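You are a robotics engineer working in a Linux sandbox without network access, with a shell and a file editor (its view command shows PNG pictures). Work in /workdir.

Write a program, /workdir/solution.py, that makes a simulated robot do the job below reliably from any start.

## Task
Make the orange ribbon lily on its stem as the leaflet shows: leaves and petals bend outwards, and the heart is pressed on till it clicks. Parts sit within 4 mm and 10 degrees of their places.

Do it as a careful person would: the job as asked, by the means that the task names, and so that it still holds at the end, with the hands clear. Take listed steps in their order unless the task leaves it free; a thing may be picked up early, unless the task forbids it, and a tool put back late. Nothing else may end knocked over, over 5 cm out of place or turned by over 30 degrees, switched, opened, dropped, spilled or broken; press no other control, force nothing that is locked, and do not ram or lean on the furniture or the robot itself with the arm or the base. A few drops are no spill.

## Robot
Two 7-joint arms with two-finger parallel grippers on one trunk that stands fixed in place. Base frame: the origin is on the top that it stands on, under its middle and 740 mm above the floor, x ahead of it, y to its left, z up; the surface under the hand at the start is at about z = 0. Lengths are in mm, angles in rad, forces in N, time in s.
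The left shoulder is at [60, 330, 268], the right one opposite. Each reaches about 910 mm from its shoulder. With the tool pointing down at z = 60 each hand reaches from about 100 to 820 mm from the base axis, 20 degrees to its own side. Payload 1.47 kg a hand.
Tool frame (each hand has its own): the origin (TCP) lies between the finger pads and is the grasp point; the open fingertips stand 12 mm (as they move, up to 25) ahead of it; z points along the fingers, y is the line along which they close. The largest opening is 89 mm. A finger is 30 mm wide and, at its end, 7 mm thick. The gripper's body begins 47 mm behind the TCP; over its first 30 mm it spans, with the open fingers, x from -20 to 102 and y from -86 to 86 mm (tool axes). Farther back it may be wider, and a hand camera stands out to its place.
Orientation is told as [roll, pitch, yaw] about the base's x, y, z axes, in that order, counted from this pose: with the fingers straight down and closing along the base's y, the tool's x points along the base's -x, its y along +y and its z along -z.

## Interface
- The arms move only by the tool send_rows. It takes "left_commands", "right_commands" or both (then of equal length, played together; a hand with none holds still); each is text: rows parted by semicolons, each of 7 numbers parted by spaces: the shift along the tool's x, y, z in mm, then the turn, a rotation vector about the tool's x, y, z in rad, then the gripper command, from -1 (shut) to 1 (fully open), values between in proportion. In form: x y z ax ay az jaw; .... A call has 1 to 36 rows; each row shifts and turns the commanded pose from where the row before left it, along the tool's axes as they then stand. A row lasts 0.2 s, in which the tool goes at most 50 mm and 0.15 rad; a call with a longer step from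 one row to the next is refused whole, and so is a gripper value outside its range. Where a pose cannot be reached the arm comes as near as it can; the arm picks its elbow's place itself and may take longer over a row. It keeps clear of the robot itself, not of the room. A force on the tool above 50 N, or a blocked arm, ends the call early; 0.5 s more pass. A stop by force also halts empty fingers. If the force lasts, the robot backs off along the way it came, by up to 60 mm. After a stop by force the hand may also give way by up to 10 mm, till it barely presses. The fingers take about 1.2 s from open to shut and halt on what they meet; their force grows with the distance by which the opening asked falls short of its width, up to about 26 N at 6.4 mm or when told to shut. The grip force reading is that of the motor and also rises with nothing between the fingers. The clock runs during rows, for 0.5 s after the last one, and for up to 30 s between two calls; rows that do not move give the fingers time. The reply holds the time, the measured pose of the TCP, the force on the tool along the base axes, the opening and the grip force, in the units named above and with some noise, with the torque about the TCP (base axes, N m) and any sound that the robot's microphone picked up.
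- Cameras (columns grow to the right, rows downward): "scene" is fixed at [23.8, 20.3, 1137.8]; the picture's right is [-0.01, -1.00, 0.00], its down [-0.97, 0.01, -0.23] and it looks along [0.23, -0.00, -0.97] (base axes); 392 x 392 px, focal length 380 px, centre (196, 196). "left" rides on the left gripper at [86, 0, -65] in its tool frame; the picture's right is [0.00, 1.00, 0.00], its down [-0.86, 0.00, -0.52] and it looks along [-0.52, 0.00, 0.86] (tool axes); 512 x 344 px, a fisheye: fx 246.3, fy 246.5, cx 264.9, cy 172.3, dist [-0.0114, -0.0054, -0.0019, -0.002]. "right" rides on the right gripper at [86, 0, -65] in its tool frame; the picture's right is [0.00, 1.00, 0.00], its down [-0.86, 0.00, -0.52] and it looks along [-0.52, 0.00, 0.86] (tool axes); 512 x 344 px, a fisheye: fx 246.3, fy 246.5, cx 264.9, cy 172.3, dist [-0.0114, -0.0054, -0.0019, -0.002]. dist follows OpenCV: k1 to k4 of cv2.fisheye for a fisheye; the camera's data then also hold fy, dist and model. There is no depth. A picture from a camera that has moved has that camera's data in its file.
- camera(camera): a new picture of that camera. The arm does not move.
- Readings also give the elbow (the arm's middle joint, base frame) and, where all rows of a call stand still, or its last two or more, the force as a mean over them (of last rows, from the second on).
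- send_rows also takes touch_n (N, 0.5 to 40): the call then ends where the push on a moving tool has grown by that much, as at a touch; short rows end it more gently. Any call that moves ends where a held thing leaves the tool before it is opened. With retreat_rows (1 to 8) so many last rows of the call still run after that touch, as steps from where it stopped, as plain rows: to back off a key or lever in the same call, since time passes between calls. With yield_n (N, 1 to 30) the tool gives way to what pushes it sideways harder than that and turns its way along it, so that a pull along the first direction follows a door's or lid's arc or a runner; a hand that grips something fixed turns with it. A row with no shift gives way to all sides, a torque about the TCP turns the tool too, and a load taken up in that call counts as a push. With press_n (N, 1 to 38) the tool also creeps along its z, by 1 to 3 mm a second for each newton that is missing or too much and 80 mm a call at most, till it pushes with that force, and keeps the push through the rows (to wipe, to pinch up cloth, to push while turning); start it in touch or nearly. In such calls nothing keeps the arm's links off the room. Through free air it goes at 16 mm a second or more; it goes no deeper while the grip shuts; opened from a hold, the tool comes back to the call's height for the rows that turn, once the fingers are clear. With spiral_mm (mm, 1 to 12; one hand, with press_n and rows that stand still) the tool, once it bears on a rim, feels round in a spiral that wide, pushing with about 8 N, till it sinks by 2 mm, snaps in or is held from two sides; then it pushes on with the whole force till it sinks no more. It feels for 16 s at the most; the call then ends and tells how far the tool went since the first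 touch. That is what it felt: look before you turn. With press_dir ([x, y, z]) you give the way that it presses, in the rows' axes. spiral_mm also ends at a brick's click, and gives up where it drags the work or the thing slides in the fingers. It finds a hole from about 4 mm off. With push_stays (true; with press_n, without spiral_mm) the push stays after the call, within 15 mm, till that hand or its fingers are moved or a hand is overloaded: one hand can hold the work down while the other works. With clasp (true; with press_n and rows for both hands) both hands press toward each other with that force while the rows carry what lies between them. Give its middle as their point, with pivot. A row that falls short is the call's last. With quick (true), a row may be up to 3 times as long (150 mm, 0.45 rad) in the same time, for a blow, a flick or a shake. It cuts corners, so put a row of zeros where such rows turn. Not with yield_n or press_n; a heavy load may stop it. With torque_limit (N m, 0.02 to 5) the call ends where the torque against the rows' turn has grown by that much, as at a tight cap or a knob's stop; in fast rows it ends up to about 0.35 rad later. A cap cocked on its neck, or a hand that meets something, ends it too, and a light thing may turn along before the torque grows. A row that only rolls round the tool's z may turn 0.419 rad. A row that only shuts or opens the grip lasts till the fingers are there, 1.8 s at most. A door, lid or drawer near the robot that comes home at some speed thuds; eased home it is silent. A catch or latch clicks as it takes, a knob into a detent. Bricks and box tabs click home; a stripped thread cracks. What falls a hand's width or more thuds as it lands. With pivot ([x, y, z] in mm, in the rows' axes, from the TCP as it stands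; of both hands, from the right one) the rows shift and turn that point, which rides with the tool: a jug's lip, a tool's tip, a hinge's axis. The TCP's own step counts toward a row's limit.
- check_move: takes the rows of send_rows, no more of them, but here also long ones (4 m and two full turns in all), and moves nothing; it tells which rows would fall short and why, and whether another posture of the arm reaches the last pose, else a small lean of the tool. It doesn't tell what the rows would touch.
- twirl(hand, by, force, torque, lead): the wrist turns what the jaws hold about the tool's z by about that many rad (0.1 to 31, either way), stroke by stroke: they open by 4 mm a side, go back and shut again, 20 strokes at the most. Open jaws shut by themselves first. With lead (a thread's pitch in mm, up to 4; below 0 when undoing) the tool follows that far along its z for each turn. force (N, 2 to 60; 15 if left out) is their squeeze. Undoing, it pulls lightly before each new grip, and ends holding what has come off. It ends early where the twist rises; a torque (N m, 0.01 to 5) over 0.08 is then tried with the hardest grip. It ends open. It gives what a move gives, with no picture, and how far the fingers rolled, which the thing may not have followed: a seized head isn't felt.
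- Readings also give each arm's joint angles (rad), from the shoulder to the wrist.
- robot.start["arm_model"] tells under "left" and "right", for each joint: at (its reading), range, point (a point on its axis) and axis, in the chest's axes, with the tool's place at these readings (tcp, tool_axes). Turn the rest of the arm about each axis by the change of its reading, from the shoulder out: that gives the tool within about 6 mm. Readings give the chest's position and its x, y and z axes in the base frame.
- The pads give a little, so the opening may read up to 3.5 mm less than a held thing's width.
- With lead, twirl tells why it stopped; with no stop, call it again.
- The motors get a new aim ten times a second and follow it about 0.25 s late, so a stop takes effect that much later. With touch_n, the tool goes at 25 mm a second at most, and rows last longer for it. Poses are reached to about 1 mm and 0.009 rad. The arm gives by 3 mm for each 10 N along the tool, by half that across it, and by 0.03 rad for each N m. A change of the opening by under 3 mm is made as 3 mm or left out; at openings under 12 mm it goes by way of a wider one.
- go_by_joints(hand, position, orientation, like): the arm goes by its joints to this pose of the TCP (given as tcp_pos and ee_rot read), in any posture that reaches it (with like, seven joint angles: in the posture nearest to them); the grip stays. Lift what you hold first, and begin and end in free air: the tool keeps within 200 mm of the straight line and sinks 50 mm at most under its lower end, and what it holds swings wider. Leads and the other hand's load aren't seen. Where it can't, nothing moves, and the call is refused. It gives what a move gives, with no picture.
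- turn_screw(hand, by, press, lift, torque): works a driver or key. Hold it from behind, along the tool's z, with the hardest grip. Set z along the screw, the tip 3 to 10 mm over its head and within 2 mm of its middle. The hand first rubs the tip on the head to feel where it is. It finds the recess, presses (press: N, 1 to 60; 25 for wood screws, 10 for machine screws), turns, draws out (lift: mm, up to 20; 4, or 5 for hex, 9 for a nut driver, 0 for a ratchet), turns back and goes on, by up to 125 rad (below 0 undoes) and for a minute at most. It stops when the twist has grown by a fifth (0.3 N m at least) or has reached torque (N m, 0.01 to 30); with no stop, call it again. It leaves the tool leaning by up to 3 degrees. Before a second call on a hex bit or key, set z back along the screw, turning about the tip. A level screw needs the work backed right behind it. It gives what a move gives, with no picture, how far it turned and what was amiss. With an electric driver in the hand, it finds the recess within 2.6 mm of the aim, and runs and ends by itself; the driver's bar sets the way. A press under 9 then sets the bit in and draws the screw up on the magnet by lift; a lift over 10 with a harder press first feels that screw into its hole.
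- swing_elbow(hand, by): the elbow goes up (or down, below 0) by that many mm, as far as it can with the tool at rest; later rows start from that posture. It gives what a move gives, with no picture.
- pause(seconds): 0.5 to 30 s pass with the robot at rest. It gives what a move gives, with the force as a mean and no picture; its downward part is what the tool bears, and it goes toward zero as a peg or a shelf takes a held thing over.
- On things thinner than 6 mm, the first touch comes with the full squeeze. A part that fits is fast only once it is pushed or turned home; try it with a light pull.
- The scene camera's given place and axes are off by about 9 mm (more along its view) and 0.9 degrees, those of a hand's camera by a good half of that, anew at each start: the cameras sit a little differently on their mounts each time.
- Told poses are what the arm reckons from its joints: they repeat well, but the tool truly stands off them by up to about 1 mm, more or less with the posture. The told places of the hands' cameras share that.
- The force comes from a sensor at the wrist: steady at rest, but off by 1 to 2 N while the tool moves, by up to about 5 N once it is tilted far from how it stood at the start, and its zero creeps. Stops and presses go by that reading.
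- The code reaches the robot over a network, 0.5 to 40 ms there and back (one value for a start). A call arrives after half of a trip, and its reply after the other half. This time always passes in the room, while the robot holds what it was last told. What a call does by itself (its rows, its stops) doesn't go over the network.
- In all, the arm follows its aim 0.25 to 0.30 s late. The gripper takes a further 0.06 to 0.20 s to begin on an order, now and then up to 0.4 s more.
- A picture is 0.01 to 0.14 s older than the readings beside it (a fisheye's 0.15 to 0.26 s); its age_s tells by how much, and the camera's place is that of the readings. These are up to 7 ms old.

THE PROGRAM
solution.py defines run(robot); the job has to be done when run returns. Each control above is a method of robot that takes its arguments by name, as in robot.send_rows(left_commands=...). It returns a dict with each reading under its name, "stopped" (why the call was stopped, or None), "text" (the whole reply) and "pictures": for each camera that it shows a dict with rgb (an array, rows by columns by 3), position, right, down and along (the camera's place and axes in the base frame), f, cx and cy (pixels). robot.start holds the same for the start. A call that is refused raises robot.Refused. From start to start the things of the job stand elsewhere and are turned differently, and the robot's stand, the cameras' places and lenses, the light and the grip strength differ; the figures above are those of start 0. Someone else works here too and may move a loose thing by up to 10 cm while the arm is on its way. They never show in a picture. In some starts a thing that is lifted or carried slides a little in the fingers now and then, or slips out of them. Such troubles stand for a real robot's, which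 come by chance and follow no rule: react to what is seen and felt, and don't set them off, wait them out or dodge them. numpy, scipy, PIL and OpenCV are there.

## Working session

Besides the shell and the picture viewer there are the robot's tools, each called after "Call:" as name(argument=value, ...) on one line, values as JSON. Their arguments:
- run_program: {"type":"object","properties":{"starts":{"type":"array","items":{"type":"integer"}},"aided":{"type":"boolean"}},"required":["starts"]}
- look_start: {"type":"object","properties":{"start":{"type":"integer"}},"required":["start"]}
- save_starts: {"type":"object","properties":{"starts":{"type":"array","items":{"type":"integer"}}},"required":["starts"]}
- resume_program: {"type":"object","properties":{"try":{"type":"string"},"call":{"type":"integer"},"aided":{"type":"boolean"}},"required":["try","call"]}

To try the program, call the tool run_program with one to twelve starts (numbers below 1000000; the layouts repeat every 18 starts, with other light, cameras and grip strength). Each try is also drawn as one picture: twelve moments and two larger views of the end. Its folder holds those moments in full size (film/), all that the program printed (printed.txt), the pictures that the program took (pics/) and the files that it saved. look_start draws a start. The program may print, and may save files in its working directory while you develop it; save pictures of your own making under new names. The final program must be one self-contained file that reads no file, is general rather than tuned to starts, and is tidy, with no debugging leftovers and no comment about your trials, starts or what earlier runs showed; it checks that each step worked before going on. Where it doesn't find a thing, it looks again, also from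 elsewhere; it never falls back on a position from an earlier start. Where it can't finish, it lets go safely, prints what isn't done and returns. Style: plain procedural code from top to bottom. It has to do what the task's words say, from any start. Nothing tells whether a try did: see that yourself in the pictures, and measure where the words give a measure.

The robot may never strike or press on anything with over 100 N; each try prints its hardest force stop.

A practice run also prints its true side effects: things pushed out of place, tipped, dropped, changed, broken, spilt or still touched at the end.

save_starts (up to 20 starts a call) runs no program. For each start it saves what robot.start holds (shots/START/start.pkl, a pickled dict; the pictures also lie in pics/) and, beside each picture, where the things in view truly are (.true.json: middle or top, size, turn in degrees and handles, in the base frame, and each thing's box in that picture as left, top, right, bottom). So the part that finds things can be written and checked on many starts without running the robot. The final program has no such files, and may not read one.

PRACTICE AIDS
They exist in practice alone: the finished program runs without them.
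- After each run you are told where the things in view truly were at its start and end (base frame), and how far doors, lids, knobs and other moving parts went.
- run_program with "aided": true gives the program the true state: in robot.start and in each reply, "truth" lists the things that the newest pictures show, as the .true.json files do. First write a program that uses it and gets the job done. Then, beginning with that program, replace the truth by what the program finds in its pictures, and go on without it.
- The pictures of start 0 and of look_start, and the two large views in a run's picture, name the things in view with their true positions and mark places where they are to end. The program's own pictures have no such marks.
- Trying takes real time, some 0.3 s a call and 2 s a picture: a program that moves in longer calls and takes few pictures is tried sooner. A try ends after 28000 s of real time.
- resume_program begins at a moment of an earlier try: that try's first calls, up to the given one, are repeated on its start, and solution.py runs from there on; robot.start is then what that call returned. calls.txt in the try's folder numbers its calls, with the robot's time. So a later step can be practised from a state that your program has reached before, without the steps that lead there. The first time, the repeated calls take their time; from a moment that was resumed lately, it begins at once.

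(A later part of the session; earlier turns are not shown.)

```bash
cd /workdir && cat src/j_plan.py src/k_route.py src/l_survey.py
```

```text
# ---------------------------------------------------------------- grasps, and the room that they need

GRASPS = {}


@functools.lru_cache
def gripper_points(opening):
    """Points all over a gripper: close together on the fingers, wider apart farther back."""
    points = []
    for k, (low, high) in enumerate(gripper_boxes(opening)):
        counts = np.ceil((high - low) / (7 if k < 4 else 22)).astype(int) + 1
        grid = np.stack(np.meshgrid(*map(np.linspace, low, high, counts)), -1).reshape(-1, 3)
        points.append(grid[np.sum((grid == low) | (grid == high), 1) > (k < 12) - (k < 2)])
    return np.vstack(points)


def gripper_distance(points, opening):
    """How far the nearest of each row of points, given in the tool frame, is from the gripper."""
    x, y, z = np.moveaxis(points.astype(np.float32), -1, 0)
    nearest = np.full(x.shape[:-1], np.inf)
    for low, high in gripper_boxes(opening).astype(np.float32):
        beyond = [np.maximum(np.maximum(a - v, v - b), 0) for v, a, b in zip((x, y, z), low, high)]
        nearest = np.minimum(nearest, (beyond[0] ** 2 + beyond[1] ** 2 + beyond[2] ** 2).min(-1, initial=1e6))
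    return np.sqrt(nearest)


def points_of(things, centre):
    """Points on these things round a centre, thinned out with the distance from it."""
    points = np.vstack([np.zeros((0, 3))] + [apply(thing["T"], thing["shape"]["points"])
                                             for thing in things if "points" in thing["shape"]])
    distance = np.linalg.norm(points - centre, axis=1)
    points, size = points[distance < 300], np.select([distance < 45, distance < 80], [2, 4], 9)[distance < 300]
    return points[np.unique(np.column_stack([np.round(points / size[:, None]), size]), axis=0, return_index=True)[1]]


def clearance(tools, openings, things, least=0.5):
    """For many tool poses, the room between the gripper and the solids or things; it is exact only above least."""
    room = np.zeros(len(tools))
    if not len(tools):
        return room
    centre = tools[:, :3, 3].mean(0)
    span = np.linalg.norm(tools[:, :3, 3] - centre, axis=1).max()
    obstacles = points_of(things, centre)
    solids = [name for name in SOLIDS if name != "flower" and solid_distance(centre, [name]) < span + 320]
    for opening in np.unique(openings):
        chosen = np.flatnonzero(np.broadcast_to(openings, room.shape) == opening)
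        for rows in np.array_split(chosen, len(chosen) // 150 + 1):
            points = gripper_points(opening) @ tools[rows, :3, :3].transpose(0, 2, 1) + tools[rows, None, :3, 3]
            room[rows] = points[..., 2].min(1)
            points, rows = points[room[rows] > least], rows[room[rows] > least]
            room[rows] = solid_distance(points, solids).min(1)
            rows = rows[room[rows] > least]
            local = (obstacles - tools[rows, None, :3, 3]) @ tools[rows, :3, :3]
            room[rows] = np.minimum(room[rows], gripper_distance(local, opening))
    return room


def grasps_across(point, width, turns, cost):
    """Grasps that span a width along y at a point of a part, from all sides, with the part at these turns about z."""
    for angle, lean, (aside, depth) in itertools.product(
            turns, range(0, 360, 10), ((0, 10), (0, 6), (0, 3.5), (8, 7), (-8, 7), (11, 3.5), (-11, 3.5))):
        tool = spin(Z, angle) @ pose(point) @ spin(Y, lean) @ pose((aside, 0, depth - fingertip(width)))
        yield tool, width, width + 7, cost + 1.5 * max(0, 7 - depth) / 3.5 + (abs(aside) / 11) ** 2


def grasps_on_faces(kind):
    """Grasps that pinch one half of a blade by its faces."""
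    points = SHAPES[kind]["points"]
    for edge, lean, aside, depth in itertools.product((1, -1), range(-45, 91, 15), (-12, -6, 0, 6, 12), (-3, 0, 3, 7)):
        point = blade_point(kind, 0.45, 0.6 * edge)
        along = unit(blade_point(kind, 0.55, 0.6 * edge) - blade_point(kind, 0.35, 0.6 * edge))
        outward = unit(blade_point(kind, 0.45, 1.0 * edge) - blade_point(kind, 0.45, 0.2 * edge))
        tool = frame(point, -outward, along) @ spin(Y, -lean) @ pose((aside, 0, depth - fingertip(3)))
        x, y, z = apply(inverse(tool), points).T
        between = (np.abs(x) < 15) & (z < fingertip(3))
        if between.sum() > 22 and np.ptp(y[between]) < 7 and z[between].min() > fingertip(3) - 36:
            middle, width = (y[between].max() + y[between].min()) / 2, np.ptp(y[between])
            yield tool @ pose(middle * Y), width, 2 * np.ceil(width / 2) + 6, 2 + 60 / between.sum()


def build_grasps():
    for kind in (*BLADES, *RINGS, "heart"):
        if kind in BLADES:
            edge = blade_point(kind, 0.43, 1.0)
            grasps = [*grasps_across(edge * (1, 0, 1), 2 * edge[1], [0], 0), *grasps_on_faces(kind)]
            grasps += [(tool @ spin(Z, 180), *rest) for tool, *rest in grasps]
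        elif kind in RINGS:
            grasps = list(grasps_across(8.2 * Z, 2 * RINGS[kind][0], range(0, 360, 30), 0))
        else:
            grasps = list(grasps_across(35 * Z, 23.8, (0, 180), 0))
        tool, width, opening, cost = map(np.array, zip(*grasps))
        local = (SHAPES[kind]["points"] - tool[:, None, :3, 3]) @ tool[:, :3, :3]
        free = np.array([gripper_distance(points, size) > 2 for points, size in zip(local, opening)])
        GRASPS[kind] = dict(tool=tool[free], width=width[free], opening=opening[free], cost=cost[free])


def lifted(poses, by):
    poses = poses.copy()
    poses[..., :3, 3] += by
    return poses


def way_out(tools, distance=45):
    return lifted(tools, -distance * tools[..., :3, 2])


def cramp(room):
    """The cost of having little room."""
    return np.where(room > 0.7, 4 / (np.maximum(room, 0) + 0.5), np.inf)


def lean_cost(tools):
    return 1.5 * (1 + tools[..., 2, 2]) + 4 * np.maximum(0, tools[..., 2, 0])


def pick_costs(part):
    """What each grasp of a part costs where the part is now."""
    grasps, others = GRASPS[part["kind"]], neighbours(middle_of(part), part)
    tools = part["T"] @ grasps["tool"]
    cost = grasps["cost"] + np.where(tools[:, 2, 2] < -0.2, lean_cost(tools), np.inf)
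    for poses, share in ((tools, 1), (way_out(tools), 0.2), (lifted(tools, 30 * Z), 0.2)):
        rows = np.flatnonzero(np.isfinite(cost))
        cost[rows] += share * cramp(clearance(poses[rows], grasps["opening"][rows], others))
    return cost


def place_costs(tools, openings, seat, part):
    """What it costs to bring a part to its seat with each of these tool poses, and to let go there."""
    others = neighbours(seat["T"][:3, 3], part)
    cost = np.where(tools[:, 2, 2] < 0.1, lean_cost(tools), np.inf)
    for poses, share in ((tools, 2), (lifted(tools, seat["depth"] * Z), 1), (way_out(tools), 0.2),
                         (lifted(tools, seat["hover"]), 0.5), (lifted(tools, seat["hover"] + 50 * Z), 0.2)):
        rows = np.flatnonzero(np.isfinite(cost))
        cost[rows] += share * cramp(clearance(poses[rows], openings[rows] - 2, others) - 0.7)
    return cost


def arm_cost(hand, *tools):
    """The cost of the best postures for these tool poses."""
    total = 0
    for T in tools:
        key = hand, np.round(T[:3] * (4, 4, 4, 1 / 15)).tobytes()
        if key not in STATE["arm costs"]:
            STATE["arm costs"][key] = min(good_postures(hand, T, alone=True)[1], default=np.inf)
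        total += STATE["arm costs"][key]
        if total == np.inf:
            break
    return total


def plan_move(part, seats, picks):
    """The cheapest way to take a part to one of these seats: its cost, the hand, the grasp and the seat, or None."""
    grasps = GRASPS[part["kind"]]
    rows = np.argsort(picks)[:min(500, np.isfinite(picks).sum())]
    options = []
    for seat in seats:
        cost = picks[rows] + seat["cost"] + place_costs(seat["T"] @ grasps["tool"][rows], grasps["opening"][rows], seat, part)
        options += [(value, row, seat) for value, row in zip(cost, rows) if value < np.inf]
    best = None
    for cost, row, seat in sorted(options, key=lambda option: option[0])[:400]:
        if best and cost + 1 > best["cost"]:
            break
        for hand in HANDS:
            tool = grasps["tool"][row]
            total = cost + arm_cost(hand, part["T"] @ tool, seat["T"] @ tool)
            if total < (best["cost"] if best else np.inf):
                best = dict(cost=total, hand=hand, seat=seat, **{name: grasps[name][row] for name in ("tool", "width", "opening")})
    return best


def seat_on(base, T, depth, hover, cost=0.0):
    """A place for a part: its pose there, how deep it goes in, and from where it is best looked at before."""
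    return dict(base=base, local=T, T=base["T"] @ T, depth=depth, hover=apply(pose(R=(base["T"] @ T)[:3, :3]), hover), cost=cost)


def vacant(seats):
    """Those seats in which no part stands."""
    feet = np.array([thing["T"][:3, 3] for thing in THINGS if thing["kind"] in GRASPS])
    return [seat for seat in seats if np.linalg.norm(feet - seat["T"][:3, 3], axis=1).min() > 5]


def the(kind):
    return next(thing for thing in THINGS if thing["kind"] == kind)


def flower_seats(kind):
    """The places of the parts of a kind, as the leaflet shows them."""
    pot = the("pot")
    if kind == "long leaf":
        return [seat_on(pot, spin(Z, angle) @ pose((21, 0, 53.7 - TAB)), TAB, (10, 0, 35)) for angle in (0, 180)]
    if kind == "short leaf":
        return [seat_on(pot, spin(Z, angle) @ pose((7.2, 0, 85.45 - TAB)), TAB, (20, 0, 30)) for angle in (90, 270)]
    if kind == "large ring":
        return [seat_on(pot, spin(Z, angle) @ pose(134.8 * Z), 36.6, (0, 0, 48)) for angle in range(0, 360, 60)]
    if kind == "small ring":
        return [seat_on(pot, spin(Z, angle) @ pose(147.8 * Z), 23.6, (0, 0, 35)) for angle in range(45, 360, 90)]
    if kind == "heart":
        return [seat_on(pot, spin(Z, angle) @ pose(164 * Z), 7.4, (0, 0, 60)) for angle in range(0, 360, 15)]
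    ring = "large ring" if kind == "wide petal" else "small ring"
    _, count, distance, _ = RINGS[ring]
    return [seat_on(the(ring), spin(Z, 360 / count * k) @ pose((distance, 0, RING_HEIGHT - TAB)), TAB, (10, 0, 35))
            for k in range(count)]


def rack_seats(kind):
    """The places in the racks where a part can be stood up to be gripped anew."""
    racks = [thing for thing in THINGS if thing["kind"] in RACK_SLOTS]
    if kind in BLADES:
        return [seat_on(rack, pose((x, y, 4)) @ spin(Z, angle), RACK_HEIGHT - 4, (0, 0, 30))
                for rack in racks for x, y in RACK_SLOTS[rack["kind"]] for angle in (0, 180)]
    return [seat_on(rack, pose((*RACK_HOLE, 4)) @ spin(Z, angle), RACK_HEIGHT - 4, (0, 0, 30))
            for rack in racks for angle in range(0, 360, 45) if kind == "heart" and rack["kind"] == "mixed rack"]


# ---------------------------------------------------------------- ways through the room

def gripper_of(hand):
    """A gripper as a thing that stands in the way and in the view."""
    opening = round(float(reading(hand, "opening")))
    shape = mesh([box(low - 0.7, high + 0.7) for low, high in gripper_boxes(opening)])
    return dict(kind="gripper", shape=dict(shape, points=gripper_points(opening)), T=tool_now(hand))


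def in_the_way(hand):
    load = STATE[hand]["load"] or [None]
    return [thing for thing in THINGS if thing is not load[0]] + [gripper_of(other(hand))]


def room_at(hand, tools):
    """For these tool poses, the room round the gripper and its load."""
    things = in_the_way(hand)
    room = np.concatenate([clearance(tools[k:k + 4], round(float(reading(hand, "opening"))), things, -99)
                           for k in range(0, len(tools), 4)])
    if STATE[hand]["load"]:
        part, grip = STATE[hand]["load"]
        for k, T in enumerate(tools):
            points = apply(T @ grip, part["shape"]["points"][::3])
            nearest = cKDTree(points_of(things, points.mean(0))).query(points)[0].min()
            room[k] = min(room[k], nearest, solid_distance(points, [name for name in SOLIDS if name != "flower"]).min())
    return room


def line_posture(hand, start, joints, end):
    """The posture in which a straight move ends, or None if the arm can't make it or would come too near to things."""
    distance, angle = gap(start, end)
    rotation = turn_vector(start[:3, :3].T @ end[:3, :3])
    way = np.array([pose(start[:3, 3] + share * (end - start)[:3, 3], start[:3, :3] @ turn(share * rotation))
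                    for share in np.linspace(0, 1, int(distance / 20 + angle / 8) + 3)])
    track = [joints]
    for T in way[1:]:
        choices = postures(hand, T)
        if not len(choices):
            return None
        track.append(choices[np.linalg.norm(choices - track[-1], axis=1).argmin()])
        if np.abs(track[-1] - track[-2]).max() > 0.5:
            return None
    room, own = arm_room(hand, np.array(track), GRIPPER)
    if room.min() < min(10, room[0] - 2) or own.min() < min(-10, own[0] - 2):
        return None
    room = room_at(hand, way)
    return track[-1] if room.min() > min(15, 0.7 * room[0] - 0.5, 0.7 * room[-1] - 0.5) else None


def ways_up(hand, T, joints):
    """Ways from a pose up into free air, each as its corners and the posture at its top."""
    hands = (T[:3, 3] - tool_now(other(hand))[:3, 3]) * (1, 1, 0)
    aside = unit(hands) * np.clip(290 - np.linalg.norm(hands), 0, 150)
    homeward = unit((ARMS[hand]["point"][1] + 330 * X - T[:3, 3]) * (1, 1, 0))
    for height in (320, 400, 260):
        rise = Z * max(0, height - T[2, 3])
        for steps in ([rise + aside], [aside - 40 * T[:3, 2], rise], [rise / 4, 0.75 * rise + 110 * homeward]):
            corners = [T] + [shifted(T, step) for step in np.cumsum(steps, 0)]
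            posture = joints
            for start, end in zip(corners, corners[1:]):
                posture = posture if posture is None else line_posture(hand, start, posture, end)
            if posture is not None:
                yield corners, posture
                break


def clear_swing(hand, stations):
    """Is the way free, with the joints running straight from each of these postures to the next?"""
    for start, end in zip(stations, stations[1:]):
        way = np.linspace(start, end, int(np.abs(end - start).max() / 0.08) + 2)
        room, own = arm_room(hand, way)
        tool = tool_poses(hand, way)[:, :3, 3]
        astray = np.linalg.norm(tool - np.linspace(tool[0], tool[-1], len(tool)), axis=1).max()
        if room.min() < min(25, room[0] - 2, room[-1] - 2) or own.min() < min(15, own[0] - 2, own[-1] - 2):
            return False
        if astray > 170 or tool[:, 2].min() < min(tool[0, 2], tool[-1, 2]) - 35:
            return False
    return True


def swings_between(hand, start, end):
    """Lists of postures that lead clear from one posture to another: the straight way first, then detours."""
    if clear_swing(hand, [start, end]):
        yield []
    generator = np.random.default_rng(0)
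    for attempt in range(60):
        shares = (0.5,) if attempt % 2 == 0 else (0.33, 0.67)
        stations = [start + (end - start) * share for share in shares]
        for station in stations:
            station += generator.normal(0, 0.02 * min(attempt // 2, 20), 7)
        limits = ARMS[hand]["range"]
        stations = [np.clip(station, limits[:, 0] + 0.1, limits[:, 1] - 0.1) for station in stations]
        if clear_swing(hand, [start, *stations, end]):
            yield stations


def travel(hand, T, joints):
    """Go up, over by the joints and down again to a pose, in a given posture."""
    for down, posture in ways_up(hand, T, joints):
        for up, top in ways_up(hand, aim(hand), joints_now(hand)):
            if next(swings_between(hand, top, posture), None) is None:
                continue
            if not (reachable(hand, *up) and move(hand, *up, still=0)):
                break
            for _, stations in zip(range(3), swings_between(hand, joints_now(hand), posture)):
                start = joints_now(hand)
                way = [(tool_poses(hand, station[None])[0], station) for station in stations] + [(down[-1], posture)]
                if all(swing(hand, *leg) for leg in way):
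                    return reachable(hand, *down[::-1]) and move(hand, *down[::-1])
                if np.abs(joints_now(hand) - start).max() > 0.05:
                    break
            break
    return False


def go(hand, T, onward=()):
    """Go to a pose in free air, and tell whether that worked and the onward poses are in reach from there."""
    choices, costs = good_postures(hand, onward[-1] if len(onward) else T)
    if not len(choices):
        return False
    posture = line_posture(hand, aim(hand), joints_now(hand), T)
    if posture is not None and reachable(hand, T, *onward):
        unlike = np.abs(choices - posture).max(1)
        if np.any((unlike < 0.7) & (costs < costs[0] + 1.5)) and move(hand, T):
            return True
    tried = []
    for joints in choices:
        if len(tried) < 3 and all(np.abs(joints - earlier).max() > 0.6 for earlier in tried):
            tried.append(joints)
            there = postures(hand, T)
            if len(there) and travel(hand, T, there[np.linalg.norm(there - joints, axis=1).argmin()]):
                if not len(onward) or reachable(hand, *onward):
                    return True
    return False


def park(hand):
    resting = pose((230, 520 * side(hand), 400), turn(Z * 0.7 * side(hand)) @ DOWN)
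    return gap(aim(hand), resting)[0] < 5 or go(hand, resting)


def look_at(hand, points, distance, elevations, earlier=(), handy=None):
    """Take a picture of these points from a free side, unlike the earlier views; None if the hand gets to none."""
    target = points.mean(0)
    sights = np.array([apply(spin(Z, azimuth) @ spin(Y, -elevation), X)
                       for azimuth in range(0, 360, 15) for elevation in elevations])
    things = in_the_way(hand)
    cover = triangles_of([(thing["shape"], thing["T"]) for thing in things if thing["kind"] not in RACK_SLOTS])
    cost = np.array([8 * crossings(target + distance * sight, points + 4 * sight, cover)[1].mean() for sight in sights])
    for view in earlier:
        sine = np.linalg.norm(np.cross(sights, unit(view["camera"][:3, 3] - target)), axis=1)
        cost += 8 * np.maximum(0, 0.8 - sine) / len(earlier) ** 0.5
    rolls = np.array([spin(Z, roll) @ inverse(mount(hand)) for roll in range(0, 360, 30)])
    tools = np.concatenate([frame(target + distance * sight, -sight, np.cross(sight, Z)) @ rolls for sight in sights])
    handy = aim(hand) if handy is None else handy
    turning = np.arccos(np.clip((np.einsum("nij,ij->n", tools[:, :3, :3], handy[:3, :3]) - 1) / 2, -1, 1))
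    cost = np.repeat(cost, len(rolls)) + 0.7 * turning + 0.5 * lean_cost(tools)
    order = np.argsort(cost)[:400]
    order = order[clearance(tools[order], round(float(reading(hand, "opening"))), things, 20) > 20]
    options = []
    for k in order:
        if len(options) > 3 and cost[k] > sorted(options)[1][0] - 0.5:
            break
        posture_costs = good_postures(hand, tools[k])[1]
        if len(posture_costs):
            options.append((cost[k] + posture_costs[0], k))
    for _, k in sorted(options)[:6]:
        if go(hand, tools[k]):
            return look(hand)
    return None


# ---------------------------------------------------------------- looking the table over

PARTS = (["long leaf"] * 2 + ["short leaf"] * 2 + ["large ring", "small ring"] + ["wide petal"] * 6
         + ["upright petal"] * 4 + ["heart"])
# Where each hand looks from: x, y towards its own side, its turn, and how steeply the camera looks down.
LOOKOUTS = ((420, 70, 0, 55), (400, 60, 170, 70), (250, 120, -10, 85), (330, 250, -90, 60), (430, 220, 45, 60),
            (400, 330, 0, 75), (400, 360, 175, 75), (330, 430, 90, 70), (370, 600, 0, 80), (330, 600, -90, 65),
            (290, 620, 170, 75), (180, 640, 90, 80))


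def survey(height):
    """Pictures of the whole top from both hands."""
    views = []
    for hand in HANDS:
        park(other(hand))
        for x, y, yaw, steepness in LOOKOUTS:
            R = turn(Z * np.radians(yaw * side(hand))) @ turn(Y * np.radians(steepness - 59)) @ DOWN
            if go(hand, pose((x, y * side(hand), height), R)):
                views.append(look(hand))
    return views


def get_bearings():
    """Calibrate the cameras and find the pot, the racks, the furniture and the parts."""
    views = survey(290)
    spots = calibrate(views)
    for hand in HANDS:
        find_fingers(hand, [view for view in views if view["hand"] == hand])
    THINGS.extend([find_pot(views), *find_racks(views)])
    level = np.mean([thing["T"][2, 3] for thing in THINGS]) * Z
    for hand in HANDS:
        STATE[hand]["shift"] = STATE[hand]["shift"] - level
    for thing in THINGS:
        thing["T"] = shifted(thing["T"], -level)
    for view in views:
        settle(view)
    find_furniture(views, spots - level)
    mark_solids()
    for part in find_parts(views, PARTS, (0, -850, 0), (800, 850, 70)):
        part["T"] = grounded(part)[0]
    find_clutter(spots - level)
    del SOLIDS["unknown"]
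```

```bash
cd /workdir && cat src/m_hands.py xdev.py dev.py x6.py x7.py t.py truth.py
```

```text
# ---------------------------------------------------------------- picking parts up and putting them in

def force(hand):
    return reading(hand, "mean force")


def sample_points(part):
    return apply(part["T"], part["shape"]["patches"]["points"][::4])


def refit(part, views):
    """Measure a part anew, in case of doubt without trusting its last pose; tell whether the pictures show it."""
    centre = sample_points(part).mean(0)
    standing = neighbours(centre, part)
    best = best_fit([thing_at(part["kind"], part["T"])], views, (8, 5, 3, 2, 1.5), FREE, standing)
    if best["support"] < 0.8:
        rival = identify(views, centre, [part["kind"]], standing)
        best = rival if rival and rival["merit"] > best["merit"] else best
    if DEBUG: print('   refit', part['kind'], round(best['support'], 2), np.array(gap(best['T'], part['T'])))
    if best["support"] > 0.6:
        part["T"] = best["T"]
    return best["support"] > 0.6


def examine(hand, part, handy):
    """Look at a loose part closely from three sides, and level the hand's frame on what the part rests on."""
    views = []
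    set_opening(hand, FULL_OPENING)
    for _ in range(3):
        view = look_at(hand, sample_points(part), 175, (45, 60, 75), views, handy)
        views += [view] if view else []
    if len(views) < 2 or not refit(part, views):
        return False
    part["T"], above = grounded(part)
    STATE[hand]["shift"] = STATE[hand]["shift"] - above * Z
    if DEBUG: print('   above', round(above, 2))
    return True


def trim(hand, point, goal, upright=None):
    """Bring a point of the tool frame right over a goal. The arm steps by whole millimetres, so tilts do the rest."""
    tilts = np.radians(list(itertools.product((0, -0.5, 0.5), repeat=3)))
    for _ in range(6):
        tool = tool_now(hand)
        error = goal - apply(tool, point)
        if np.linalg.norm(error[:2]) < 0.22:
            break
        rest = error - np.cross(tilts, tool[:3, :3] @ point)
        steps = np.round(rest)
        askew = np.degrees(np.linalg.norm(tilts + turn_vector(tool[:3, :3] @ upright.T), axis=1))
        k = np.argmin(np.linalg.norm((rest - steps)[:, :2], axis=1) + 0.04 * askew ** 2 + 0.02 * np.count_nonzero(tilts, 1))
        move(hand, pose(aim(hand)[:3, 3] + steps[k] * (1, 1, 0), turn(tilts[k]) @ aim(hand)[:3, :3]))


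def pick(plan, part):
    """Take a part with the planned grasp and lift it; tell whether the fingers hold something."""
    hand, tool = plan["hand"], part["T"] @ plan["tool"]
    up = shifted(tool, 35 * (part["T"][:3, 2] if in_slot(part) else Z))
    if not go(hand, way_out(tool), (tool,)):
        return False
    set_opening(hand, plan["opening"])
    rest = force(hand)
    move(hand, way_out(tool, 4), step=15)
    for back in (1.5, 0):
        move(hand, shifted(aim(hand), np.round((way_out(tool, back) - tool_now(hand))[:3, 3])))
        if np.linalg.norm(force(hand) - rest) > 2.5:
            move(hand, shifted(aim(hand), Z))
            break
    if DEBUG: print('   at grasp', (tool_now(hand) - tool)[:3, 3], force(hand) - rest, reading(hand, 'opening'), plan['opening'])
    STATE[hand]["opening"] = 0.0
    move(hand, still=7)
    if DEBUG: print('   gripped', force(hand) - rest, reading(hand, 'opening'), round(plan['width'], 1), reading(hand, 'gripper_force'))
    STATE[hand]["load"] = part, inverse(plan["tool"])
    STATE[hand]["opening"] = 0.0
    move(hand, up, step=10)
    return True


def watch(hand, seat):
    """Measure with both cameras how the held part stands to its seat; return the views, or None if it isn't there."""
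    part, base = STATE[hand]["load"][0], seat["base"]
    points = np.array([part["T"][:3, 3], apply(part["T"], 12 * Z), seat["T"][:3, 3] + seat["depth"] * Z])
    views = []
    for _ in range(2):
        view = look_at(other(hand), points, 210, (20, 35, 50), views)
        views += [dict(view, slack=1.0)] if view else []
    views.append(look(hand))
    return views


def measure(hand, seat, views, reaches, gives):
    part, base = STATE[hand]["load"][0], seat["base"]
    standing = neighbours(seat["T"][:3, 3], part, base) + [gripper_of(hand)]
    copies = [dict(part), dict(base, focus=seat["local"][:3, 3] + seat["depth"] * Z)]
    seen = fit(copies, views, reaches, gives, standing)
    if DEBUG: print('   measure', round(support(seen[0]), 2), round(support(seen[1]), 2), seen[..., 1].ravel(), 'part', (copies[0]['T'] - part['T'])[:3, 3], round(gap(copies[0]['T'], part['T'])[1], 1), 'seat', (copies[1]['T'] @ seat['local'] - seat['T'])[:3, 3], round(gap(copies[1]['T'], base['T'])[1], 1))
    part["T"], base["T"] = copies[0]["T"], copies[1]["T"]
    seat["T"] = base["T"] @ seat["local"]
    STATE[hand]["load"] = part, inverse(tool_now(hand)) @ part["T"]


# dev overlay
import pickle,sys,time,os
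DEBUG=False
np.set_printoptions(precision=2,suppress=True,linewidth=170)
LOG=[]
class Counted:
    def __init__(s,r): s.r=r; s.n=0; s.start=r.start; s.Refused=r.Refused
    def __getattr__(s,k):
        f=getattr(s.r,k)
        def g(**a):
            s.n+=1; out=f(**a)
            if out.get('stopped'): print('STOPPED',s.n,k,out['stopped'][:100])
            return out
        return g
_look=look
def slim(v): return {k:(x.astype(np.uint8) if k=='rgb' else x) for k,x in v.items() if k not in('paint','open')}
def look(hand):
    v=_look(hand); v['n']=STATE['robot'].n; LOG.append(slim(v)); return v
def snapshot():
    return pickle.dumps(({k:v for k,v in STATE.items() if k not in('robot','reply','arm costs')},{k:v for k,v in STATE['reply'].items() if k!='pictures'},THINGS,SOLIDS,ARMS,STATE['robot'].n))
def checkpoint(name):
    open(f'cp_{name}.pkl','wb').write(snapshot()); print('checkpoint',name,STATE['robot'].n)
def restore(robot,path):
    st,reply,th,so,ar,n=pickle.load(open(path,'rb')); build_shapes(); build_grasps()
    STATE.update(st); STATE.update({'robot':robot,'reply':reply,'arm costs':{}}); robot.n=n; THINGS[:]=th; SOLIDS.update(so); ARMS.update(ar)
def dump(): pickle.dump(LOG,open('views.pkl','wb'))
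def save(v,things,name,centre,size=60,scale=4,standing=()):
    c=project(v,np.array(centre,float)); M=np.array([[1/scale,0,c[0]-size],[0,1/scale,c[1]-size]])
    im=cv2.warpAffine(255*(v['rgb']/255)**.7,M,(int(2*size*scale),)*2,flags=cv2.INTER_CUBIC|cv2.WARP_INVERSE_MAP).clip(0,255).astype(np.uint8)[:,:,::-1].copy()
    for t in things:
        cover=np.concatenate([v['cover'],triangles_of([(s['shape'],s['T']) for s in list(things)+list(standing) if s is not t])])
        pts,n,pa=outline(t['shape'],t['T'],v,cover,2); uv=(project(v,apply(t['T'],pts))-c+size)*scale
        for u,k in zip(uv,pa): cv2.circle(im,tuple(np.round(u*8).astype(int)),5,(255,255,0) if k else (0,255,255),-1,cv2.LINE_AA,3)
    if name: cv2.imwrite(name,im)
    return im
import glob,pickle,time,os,sys
for f in sorted(glob.glob('/workdir/src/*.py')): exec(compile(open(f).read(),f,'exec'))
np.set_printoptions(precision=2,suppress=True,linewidth=170)
from truth import things as truth
class Fake:
    def camera(s,camera): return {'pictures':{camera:s.pic}}
def logdir(i): return f'/workdir/runs/{"007" if i==0 else "008" if i<10 else "009"}_start{i}'
def survey_views(i):
    r=Fake(); r.start=pickle.load(open(f'/workdir/shots/{i}/start.pkl','rb')); begin(r); build_shapes(); V=[]
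    for tag,h,p,rd in pickle.load(open(logdir(i)+'/log.pkl','rb'))[0]:
        if tag=='survey': r.pic=p; STATE['reply']=rd; V.append(look(h))
    return V
def calibrated(i):
    V=survey_views(i); f=f'/workdir/cache/cal{i}.pkl'
    if not os.path.exists(f):
        spots=calibrate(V)
        for h in HANDS: find_fingers(h,[v for v in V if v['hand']==h])
        pickle.dump((spots,[v['told'] for v in V],{h:STATE[h] for h in HANDS}),open(f,'wb'))
    spots,told,st=pickle.load(open(f,'rb')); STATE.update(st)
    for v,t in zip(V,told): v['told']=t; settle(v)
    return V,spots
def draw(view,things,size=70,scale=4,centre=None,standing=(),gamma=1,text=None):
    c=project(view,middle_of(things[0])) if centre is None else np.array(centre) if len(centre)==2 else project(view,np.array(centre))
    M=np.array([[1/scale,0,c[0]-size],[0,1/scale,c[1]-size]])
    im=cv2.warpAffine(255*(view['rgb']/255)**gamma,M,(int(2*size*scale),)*2,flags=cv2.INTER_CUBIC|cv2.WARP_INVERSE_MAP).clip(0,255).astype(np.uint8)[:,:,::-1].copy()
    for t in things:
        cover=np.concatenate([view['cover'],triangles_of([(s['shape'],s['T']) for s in list(things)+list(standing) if s is not t])])
        pts,n,pa=outline(t['shape'],t['T'],view,cover,2); uv=(project(view,apply(t['T'],pts))-c+size)*scale
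        for u,k in zip(uv,pa): cv2.circle(im,tuple(np.round(u*8).astype(int)),5,(255,255,0) if k else (0,255,255),-1,cv2.LINE_AA,3)
    if text: cv2.putText(im,text,(2,12),0,.4,(255,255,255),1)
    return im
def sheet(ims,out,cols):
    ims=list(ims)
    while len(ims)%cols: ims.append(ims[0]*0)
    cv2.imwrite(out,np.vstack([np.hstack(ims[i:i+cols]) for i in range(0,len(ims),cols)]))
DEBUG=False
PARTS=['long leaf']*2+['short leaf']*2+['large ring','small ring']+['wide petal']*6+['upright petal']*4+['heart']
def scene(i):
    V,spots=calibrated(i); f=f'/workdir/cache/sc{i}.pkl'; THINGS.clear()
    if not os.path.exists(f):
        T=[find_pot(V)]+find_racks(V); pickle.dump([(t['kind'],t['T']) for t in T],open(f,'wb'))
    THINGS.extend(thing_at(*t) for t in pickle.load(open(f,'rb')))
    level=np.mean([t['T'][2,3] for t in THINGS])
    for h in HANDS: STATE[h]['shift']=STATE[h]['shift']-level*Z
    for t in THINGS: t['T'][2,3]-=level
    for v in V: settle(v)
    find_furniture(V,spots-level*Z)
    return V
NAME={'long':'long leaf','shor':'short leaf','larg':'large ring','smal':'small ring','wide':'wide petal','upri':'upright petal','flow':'pot'}
def compare(i):
    bad=[]
    for t in truth(i):
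        k=NAME.get(t['name'][:4],'heart'); c=[p for p in THINGS if p['kind']==k]
        if not c: bad.append(('missing',k,t['centre'])); continue
        p=min(c,key=lambda p:np.linalg.norm(middle_of(p)-t['centre'])); R=p['T'][:3,:3]
        d=np.linalg.norm(middle_of(p)-t['centre']); tilt=np.degrees(np.arccos(R[2,2])); yaw=np.degrees(np.arctan2(R[1,0],R[0,0])); per=360 if k in BLADES else {'pot':180,'large ring':60,'small ring':90}.get(k,.1)
        dy=(yaw-t['yaw']-45*(k=='small ring')+per/2)%per-per/2
        if d>4 or abs(tilt-t['tilt'])>5 or abs(dy)>5: bad.append((k,t['centre'],round(d,1).item(),t['tilt'],round(tilt),round(dy),round(p.get('support',1),2)))
    return bad
def world(i):
    V=scene(i); THINGS.extend(thing_at(*t) for t in pickle.load(open(f'/workdir/cache/parts{i}.pkl','rb')))
    for p in THINGS[3:]:
        W=apply(p['T'],p['shape']['V']); 
        if abs(W[:,2].min())<2.5: p['T'][2,3]-=W[:,2].min()-.3
        if p['kind']=='heart': p['T']=frame(p['T'][:3,3],p['T'][:3,2],Z)
    mark_solids(); SOLIDS.pop('unknown')
    if not GRASPS: build_grasps()
    return V

def run(robot):
    robot=Counted(robot); t=time.time()
    begin(robot); build_shapes(); build_grasps(); get_bearings(); print(len(THINGS),time.time()-t,STATE['reply']['time_s'],os.getcwd(),os.path.exists('/workdir/dev.py'))
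    park('right'); checkpoint('found')
    h='left'; T=pose((330,250,250),turn(np.array([.2,.3,.5]))@DOWN); print(go(h,T))
    def st(): return tcp_now(h)
    for d in ([.3,0,0],[.3,0,0],[0,.4,0],[0,.4,.3],[-.2,-.2,-.2],[.15,.15,0]):
        a=st(); ok=swing(h,shifted(aim(h),np.array(d)),joints_now(h)); move(h); print('swing',d,ok,(st()-a)[:3,3],(st()-STATE[h]['aim'])[:3,3])
    for d in ([1,0,0],[0,1,0],[0,0,-1],[0,0,-1],[-1,0,0],[0,-1,0],[0,0,-3],[0,0,-1],[0,0,-1]):
        a=st(); move(h,shifted(aim(h),np.array(d))); print('shift',d,(st()-a)[:3,3],np.degrees(turn_vector(st()[:3,:3]@a[:3,:3].T)))
    for d in ([.5,0,0],[0,.5,0],[0,0,.5],[-.5,0,0],[0,-.5,0],[1,0,0],[-1,-1,0],[0,1,0]):
        a=st(); A=aim(h); move(h,pose(A[:3,3],turn(np.radians(d))@A[:3,:3])); print('turn',d,(st()-a)[:3,3],np.degrees(turn_vector(st()[:3,:3]@a[:3,:3].T)))

def near(c): return min(THINGS,key=lambda t:np.linalg.norm(middle_of(t)-c))
def probe(h,seat,off,deep=4):
    part,H=STATE[h]['load']; mouth=seat['T'][:3,3]+seat['depth']*Z; R=(seat['T']@inverse(H))[:3,:3]
    goal=mouth+seat['T'][:3,:3]@np.r_[off,0]
    move(h,shifted(aim(h),np.round(goal+2*Z-part['T'][:3,3]))); trim(h,H[:3,3],goal,R); f0=force(h); out=[]
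    for k in range(deep+2):
        move(h,shifted(aim(h),-Z)); f=(force(h)-f0)@seat['T'][:3,:3]; p=(part['T'][:3,3]-mouth)@seat['T'][:3,:3]
        if k==1: p1=p
        if np.linalg.norm(f)>2.5: break
    print('probe',p1[:2],'z',p[2].round(1),'f',f)
    return p
def run(robot):
    robot=Counted(robot); restore(robot,'/workdir/runs/010_start0/cp_found.pkl'); global DEBUG; DEBUG=True
    part=near((377,-171,41)); park('left')
    def plan(): return plan_move(part,vacant(flower_seats(part['kind'])),pick_costs(part)+np.where(GRASPS[part['kind']]['width']<10,np.inf,0))
    pl=plan(); h=pl['hand']; park(other(h)); print(h,pl['cost'],pl['tool'][:3,2],examine(h,part,part['T']@pl['tool']))
    pl=plan(); print(pl['hand'],pick(pl,part)); seat=pl['seat']
    H=STATE[h]['load'][1]; tool=seat['T']@inverse(H); print(go(h,shifted(tool,seat['hover']),(tool,)))
    ims=[]
    for k in range(2):
        V=watch(h,seat); measure(h,seat,V,(10,7,5,3,2,1.5,1.5),[(15,15,15,5,5,5),(.2,.2,3,3,3,2)])
        ims+=[save(v,[part,seat['base']],None,part['T'][:3,3],50,4,[gripper_of(h)]) for v in V]
        H=STATE[h]['load'][1]; tool=seat['T']@inverse(H); move(h,shifted(tool,(seat['depth']+4)*Z))
    cv2.imwrite('m.png',np.vstack([np.hstack(ims[:3]),np.hstack(ims[3:])]))
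    checkpoint('over')
    for off in [(x,0) for x in(0,.5,-.5,1,-1,1.5,-1.5)]+[(0,y) for y in(.7,-.7,1.3,-1.3,2,-2)]:
        p=probe(h,seat,off); move(h,shifted(aim(h),np.round(2-p[2])*Z))
    V=watch(h,seat); measure(h,seat,V,(3,2,1.5,1.5),[(15,15,15,5,5,5),(.2,.2,3,3,3,2)])
    probe(h,seat,(0,0),14); set_opening(h,pl['opening']); STATE[h]['load']=None; move(h,way_out(aim(h),60)); look(other(h)); dump()
from dev import *
ang=lambda T: round(np.degrees(np.arccos(-T[2,2])))
for i in map(int,sys.argv[1:]):
    t=time.time(); V=world(i); out=[]
    if i==0: print({k:len(g['cost']) for k,g in GRASPS.items()},time.time()-t)
    todo=sorted(THINGS[3:],key=lambda p:(PARTS.index(p['kind']),p['T'][2,2]>.99))
    for p in todo:
        picks=pick_costs(p); seats=vacant(flower_seats(p['kind'])); pl=plan_move(p,seats,picks); via=''
        if not pl: via='R'; pl=plan_move(p,vacant(rack_seats(p['kind'])),picks)
        tag=p['kind'][:3]+('^' if p['T'][2,2]>.99 else '')
        if pl: out.append(f"{tag}{via}:{pl['hand'][0]}{'F' if pl['width']<10 else 'E'}{pl['cost']:.0f}/{ang(p['T']@pl['tool'])}/{ang(pl['seat']['T']@pl['tool'])}")
        else: out.append(f"{tag}:NONE({np.isfinite(picks).sum()})@{middle_of(p).round()}")
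        p['T']=(pl['seat'] if pl and not via else seats[0])['T']@(spin(Y,2) if p['kind'] in BLADES else pose())
    print(i,round(time.time()-t),*out,flush=True)
import json,sys
def things(i):
    out={}
    for c in ['scene','left','right']:
        for t in json.load(open(f'/workdir/shots/{i}/pics/000_{c}.true.json'))['things']:
            out[(t['name'],tuple(t['centre']))]=t
    return [out[k] for k in sorted(out)]
if __name__=='__main__':
    for i in sys.argv[1:]:
        print('start',i)
        for t in things(i):
            print('  ',{k:v for k,v in t.items() if k not in('box','size')} if len(t)>7 else (t['name'],t['centre'],t['yaw'],t['tilt'],t['foot_top_z']))
```

View /workdir/runs/011_start0/m.png

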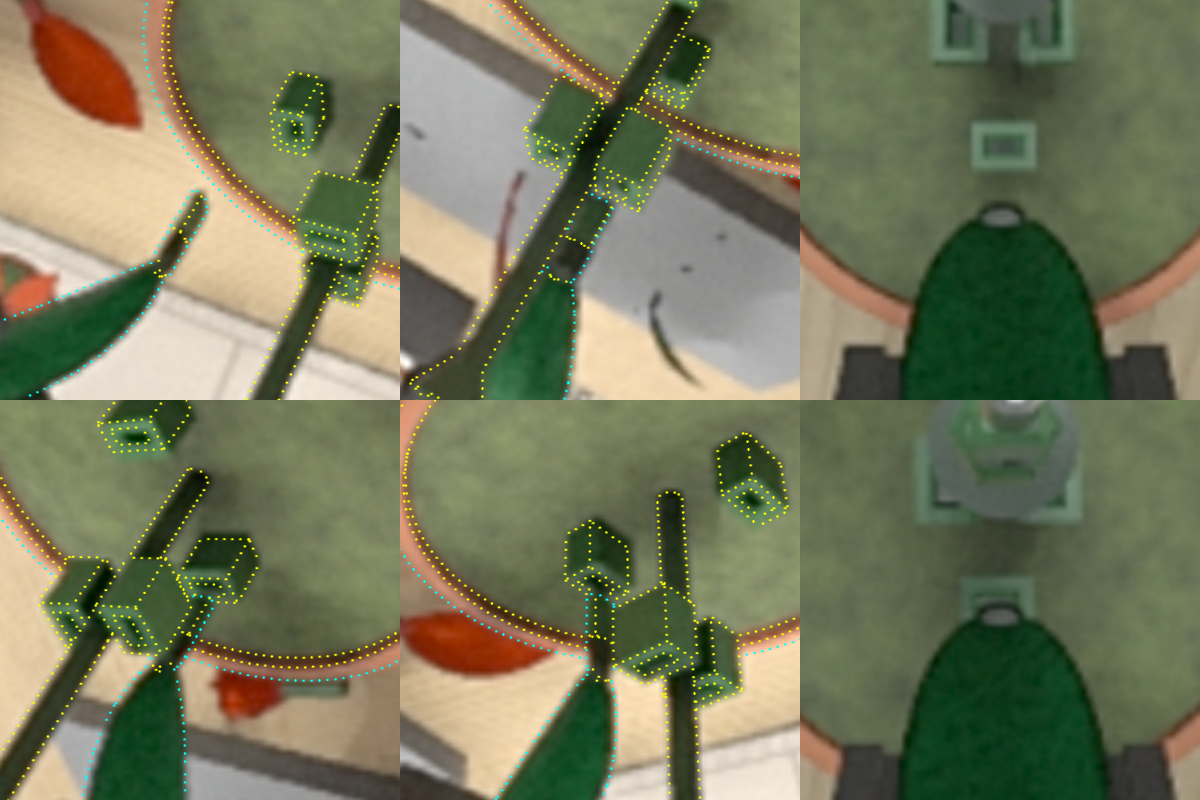

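```bash
cd /workdir && ls v o1 o2 pics cache runs | head -120; python truth.py 0 | head -40
```

```text
o1
o2

cache:
cal0.pkl
cal1.pkl
cal10.pkl
cal11.pkl
cal12.pkl
cal13.pkl
cal14.pkl
cal15.pkl
cal16.pkl
cal17.pkl
cal2.pkl
cal3.pkl
cal4.pkl
cal5.pkl
cal6.pkl
cal7.pkl
cal8.pkl
cal9.pkl
parts0.pkl
parts1.pkl
parts10.pkl
parts11.pkl
parts12.pkl
parts13.pkl
parts14.pkl
parts15.pkl
parts16.pkl
parts17.pkl
parts2.pkl
parts3.pkl
parts4.pkl
parts5.pkl
parts6.pkl
parts7.pkl
parts8.pkl
parts9.pkl
sc0.pkl
sc1.pkl
sc10.pkl
sc11.pkl
sc12.pkl
sc13.pkl
sc14.pkl
sc15.pkl
sc16.pkl
sc17.pkl
sc2.pkl
sc3.pkl
sc4.pkl
sc5.pkl
sc6.pkl
sc7.pkl
sc8.pkl
sc9.pkl

pics:

runs:
002_start1
003_start0
004_start0
005_start0
006_start0
006_start18
007_start0
008_start1
008_start2
008_start3
008_start4
008_start5
008_start6
008_start7
008_start8
008_start9
009_start10
009_start11
009_start12
009_start13
009_start14
009_start15
009_start16
009_start17
010_start0
011_start0

v:
a.png
all0.png
all1.png
b.png
c.png
s0_left.png
s0_right.png
s0_scene.png
s1.png
start 0
   ('flower pot', [292.0, 78.0, 86.0], -78.0, 0, [0.0, 171.0])
   ('large petal ring', [186.0, 359.0, 21.0], 92.0, 0, [14.0, 27.0])
   ('long satin leaf', [377.0, -171.0, 41.0], 0.0, 4, [0.0, 82.0])
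   ('long satin leaf', [501.0, -248.0, 2.0], -56.0, 70, [-36.0, 41.0])
   ('short satin leaf', [300.0, -429.0, 3.0], 147.0, 67, [-25.0, 30.0])
   ('short satin leaf', [367.0, -229.0, 25.0], 0.0, 3, [2.0, 49.0])
   ('small petal ring', [127.0, 0.0, 7.0], 14.0, 0, [0.0, 13.0])
   ('upright satin petal', [82.0, -98.0, 2.0], -52.0, 76, [-23.0, 28.0])
   ('upright satin petal', [273.0, -229.0, 38.0], 0.0, 3, [3.0, 73.0])
   ('upright satin petal', [273.0, -171.0, 38.0], 0.0, 3, [3.0, 73.0])
   ('wide satin petal', [140.0, 474.0, 1.0], -160.0, 44, [-38.0, 40.0])
   ('wide satin petal', [178.0, 200.0, 6.0], -54.0, 37, [-32.0, 45.0])
   ('wide satin petal', [288.0, 188.0, 3.0], 157.0, 62, [-35.0, 40.0])
   ('wide satin petal', [288.0, 312.0, 29.0], 9.0, 3, [1.0, 58.0])
   ('wide satin petal', [357.0, 496.0, 1.0], -154.0, 44, [-38.0, 40.0])
   ('wide satin petal', [415.0, 270.0, 9.0], -157.0, 43, [-32.0, 49.0])
```

View /workdir/start0/pics/000_scene.png

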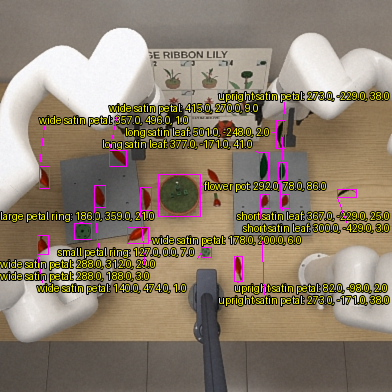

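```bash
cd /workdir && export OMP_NUM_THREADS=1 OPENBLAS_NUM_THREADS=1 && (timeout 560 python t.py 0 1 2 3 4 5 6 7 8 > o1 2>&1 & timeout 560 python t.py 9 10 11 12 13 14 15 16 17 > o2 2>&1; wait); cat o1 o2
```

```text
{'long leaf': 908, 'short leaf': 894, 'wide petal': 1030, 'upright petal': 998, 'large ring': 3024, 'small ring': 3024, 'heart': 504} 6.808772802352905
0 35 lonR:rF8/25/68 lon^:rF6/45/43 sho:lF13/28/68 sho^:rE6/3/0 lar^:rE6/10/10 sma^:lE6/1/0 wid:lE5/6/50 wid:rE3/4/40 wid:lE3/4/40 widR:lF10/45/68 widR:rF14/33/68 wid^:lF7/62/61 upr:lF15/41/83 upr:lF20/46/70 upr^:rF5/34/32 upr^:rF5/33/32 heaR:rE9/40/40
1 32 lon:rF10/51/50 lon^:rF6/51/50 sho:rF10/27/68 sho^:rE6/13/10 lar^:lE4/1/0 sma^:rE6/5/0 wid:rE3/5/40 wid:rE3/4/40 wid:lE3/5/40 widR:lE3/3/30 widR:lE3/5/40 wid^:lF7/54/53 upr:rF19/45/70 upr:NONE(53)@[ 201. -343.   10.] upr^:rF5/33/32 upr^:rF5/33/32 heaR:rE9/49/30
2 30 lon:rF8/22/68 lon^:rF6/44/43 sho:rF10/41/62 sho^:rE6/2/0 lar^:lE3/2/0 sma^:rE7/9/10 wid:lE5/5/50 wid:rE3/4/40 wid:lE3/3/30 widR:lE4/6/50 wid:NONE(5)@[597. 353.   2.] wid^:lF6/57/56 upr:lF7/5/70 upr:rF7/4/70 upr^:rF5/33/32 upr^:rF5/33/32 heaR:rE11/11/70
3 29 lon:rF8/26/68 lon^:rF6/45/43 sho:lF14/38/62 sho^:rE6/4/0 lar:lE3/4/20 sma^:rE5/4/0 wid:lE3/4/40 wid:lE4/4/30 wid:rE3/4/40 widR:lF10/54/61 widR:lE2/33/0 wid^:lF6/58/56 upr:NONE(0)@[ 189. -268.    8.] upr:NONE(2)@[ 492. -268.   10.] upr^:rF4/28/24 upr^:rF5/34/32 heaR:rE9/19/60
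4 32 lon:lF11/19/89 lon^:rE6/42/40 sho:rF10/37/62 sho^:lE6/4/0 lar:lE4/6/20 sma^:rE7/3/0 wid:lE3/3/40 wid:lF15/68/53 wid:lE3/5/40 widR:lE4/6/50 widR:lE3/4/30 wid^:lF6/58/56 upr:NONE(0)@[ 289. -146.   12.] uprR:lE15/4/80 upr^:lF4/27/24 upr^:lF5/32/32 heaR:lE14/0/80
5 28 lon:rF7/25/68 lon^:rF6/51/50 shoR:rF11/20/68 sho^:rE6/4/0 lar:rE5/4/20 sma^:lE5/2/0 wid:rE3/4/40 wid:lE3/4/40 wid:lE3/4/40 widR:lE3/4/40 wid^:lF6/55/56 upr:NONE(11)@[143.  13.   3.] upr:NONE(15)@[463.  13.   3.] upr^:rF4/27/24 upr^:rF5/33/32 heaR:lE10/8/70
6 34 lon:rF11/25/68 lon^:rF6/51/50 sho:rF10/30/68 sho^:rE6/4/0 lar:rE4/23/0 sma^:lE5/1/0 wid:rE4/14/30 wid:rE4/6/50 wid:lE3/3/30 widR:lE3/4/40 widR:lE4/4/40 wid^:lF6/57/56 upr:NONE(9)@[ 176. -262.    3.] upr:rF18/41/83 upr^:rF5/28/24 upr^:rF5/33/32 heaR:rE17/11/70
7 32 lon:lF8/18/78 lon^:rF6/45/43 sho:rE12/45/0 sho^:rE6/4/0 lar^:lE4/1/0 sma^:rE5/4/0 wid:rE4/6/50 wid:lE5/3/40 wid:lE3/3/30 widR:rE4/34/10 widR:lE3/4/30 wid^:lF6/58/56 upr:lF14/42/83 upr:NONE(0)@[413. -15.   0.] upr^:rF4/28/24 upr^:rF5/33/32 hea:NONE(7)@[481.  39.   9.]
8 29 lon:rF9/25/68 lon^:rF6/44/43 sho:rF10/41/62 sho^:rE6/12/10 lar^:lE4/1/0 sma:rE14/15/80 wid:NONE(0)@[193. 348.   2.] wid:lE3/4/40 wid:lE3/3/40 widR:rE3/4/40 wid:lF10/44/61 wid^:lF6/58/56 upr:lF18/43/70 upr:NONE(0)@[499. -41.   3.] upr^:rF5/27/24 upr^:rF5/33/32 heaR:rE9/49/30
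9 31 lon:rF7/18/78 lon^:rF6/52/50 sho:rF12/54/57 sho^:rE6/14/10 lar:lE4/3/20 sma^:rE7/17/20 wid:lE3/4/40 wid:lE3/5/40 wid:lE6/6/50 wid:lF12/42/61 wid^:lF6/57/56 wid^:lF10/62/61 upr:rF18/45/70 uprR:rF12/46/70 upr^:lF5/28/24 upr^:rF5/34/32 heaR:rE9/50/30
10 31 lon:lF7/14/78 lon^:rF6/45/43 shoR:rF10/29/68 sho^:rE6/3/0 lar^:lE3/0/0 sma^:lE5/3/0 wid:rE3/4/40 wid:rE4/6/50 wid:lE6/6/50 widR:rE4/4/40 widR:lE3/4/40 wid^:rF9/52/53 upr:rF22/45/70 upr:rF9/29/70 upr^:rF5/33/32 upr^:rF5/33/32 hea:NONE(72)@[ 150. -160.    9.]
11 32 lon:lF6/16/78 lon^:lF6/51/50 sho:rF14/39/62 sho^:rE6/3/0 lar:lE7/8/30 sma^:rE7/3/0 wid:lE3/2/30 wid:lE3/6/50 wid:lE3/3/30 widR:lE3/5/40 wid^:lF6/56/56 wid^:lF6/57/56 upr:rF18/39/83 upr:lF17/40/83 upr^:rF5/33/32 upr^:rF5/33/32 heaR:rE9/20/60
12 38 lon:lF7/17/78 lon^:rF6/45/43 sho:rF9/24/68 sho^:rE6/3/0 lar^:rE4/1/0 sma^:rE5/1/0 wid:lE3/4/40 wid:rE4/6/50 wid:rE8/6/50 widR:lE3/4/40 widR:lE3/4/40 wid^:lF7/57/56 upr:NONE(13)@[442.   1.   3.] upr:lF15/41/83 upr^:rF5/33/32 heaR:lE9/18/60
13 27 lon:lF9/18/78 lon^:rF6/51/50 sho:rF11/43/62 sho^:rE6/3/0 lar^:lE3/2/0 sma^:rE7/8/10 wid:lE3/3/40 wid:rE3/3/30 wid:lE2/2/30 widR:lE3/5/40 widR:lE4/5/50 wid^:lF6/56/56 upr:rF14/41/83 upr:rF6/15/70 upr^:rF5/33/32 upr^:rF5/33/32 heaR:rE9/50/30
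14 30 lon:lF9/37/58 lon^:rF6/51/50 sho:rF10/24/68 sho^:rE6/13/10 lar^:lE4/1/0 sma:NONE(34)@[251. 436.   7.] wid:rE3/4/40 wid:rE4/6/50 wid:rE10/6/50 widR:lE3/23/10 widR:lE2/4/40 wid^:lF6/57/56 upr:lF14/39/83 upr:NONE(26)@[ 496. -137.   14.] upr^:rF4/27/24 upr^:rF5/33/32 heaR:rE9/22/60
15 28 lon:lF14/25/68 lon^:rF6/51/50 sho:NONE(13)@[ 68. -56.   3.] sho^:rE6/12/10 lar^:rE4/3/0 sma^:lE6/3/0 wid:rE3/5/40 wid:rE3/5/40 wid:lE4/25/20 widR:lE3/6/40 widR:lE4/4/30 wid^:lF6/57/56 upr:lF16/43/70 upr:rF14/38/83 upr^:rF5/33/32 upr^:rF5/33/32 hea:NONE(16)@[358. -43.   9.]
16 39 lonR:lF15/16/78 lon^:rF6/51/50 sho:lF13/26/68 sho^:rE6/3/0 lar:lE5/19/0 sma^:lE5/2/0 wid:rE4/7/50 wid:lE9/44/0 widR:lE3/4/40 widR:lE5/34/10 widR:lE3/4/40 wid^:lF7/62/61 upr:NONE(0)@[ 92. -62.   3.] upr:rF17/41/83 upr^:rF5/33/32 upr^:rF5/33/32 hea^:rE10/41/40
17 29 lon:rF9/37/58 lon^:rF6/45/43 sho:rF9/24/68 sho^:rE6/3/0 lar:lE3/5/20 sma^:lE5/3/0 wid:rE7/16/60 wid:rE6/6/50 wid:rE3/3/30 widR:lE3/4/40 wid:NONE(0)@[334. 159.   2.] wid^:lF7/57/56 upr:lF15/40/83 upr:NONE(22)@[ 332. -398.    3.] upr^:rF5/33/32 upr^:rF5/33/32 hea:NONE(27)@[100. -71.   9.]
```

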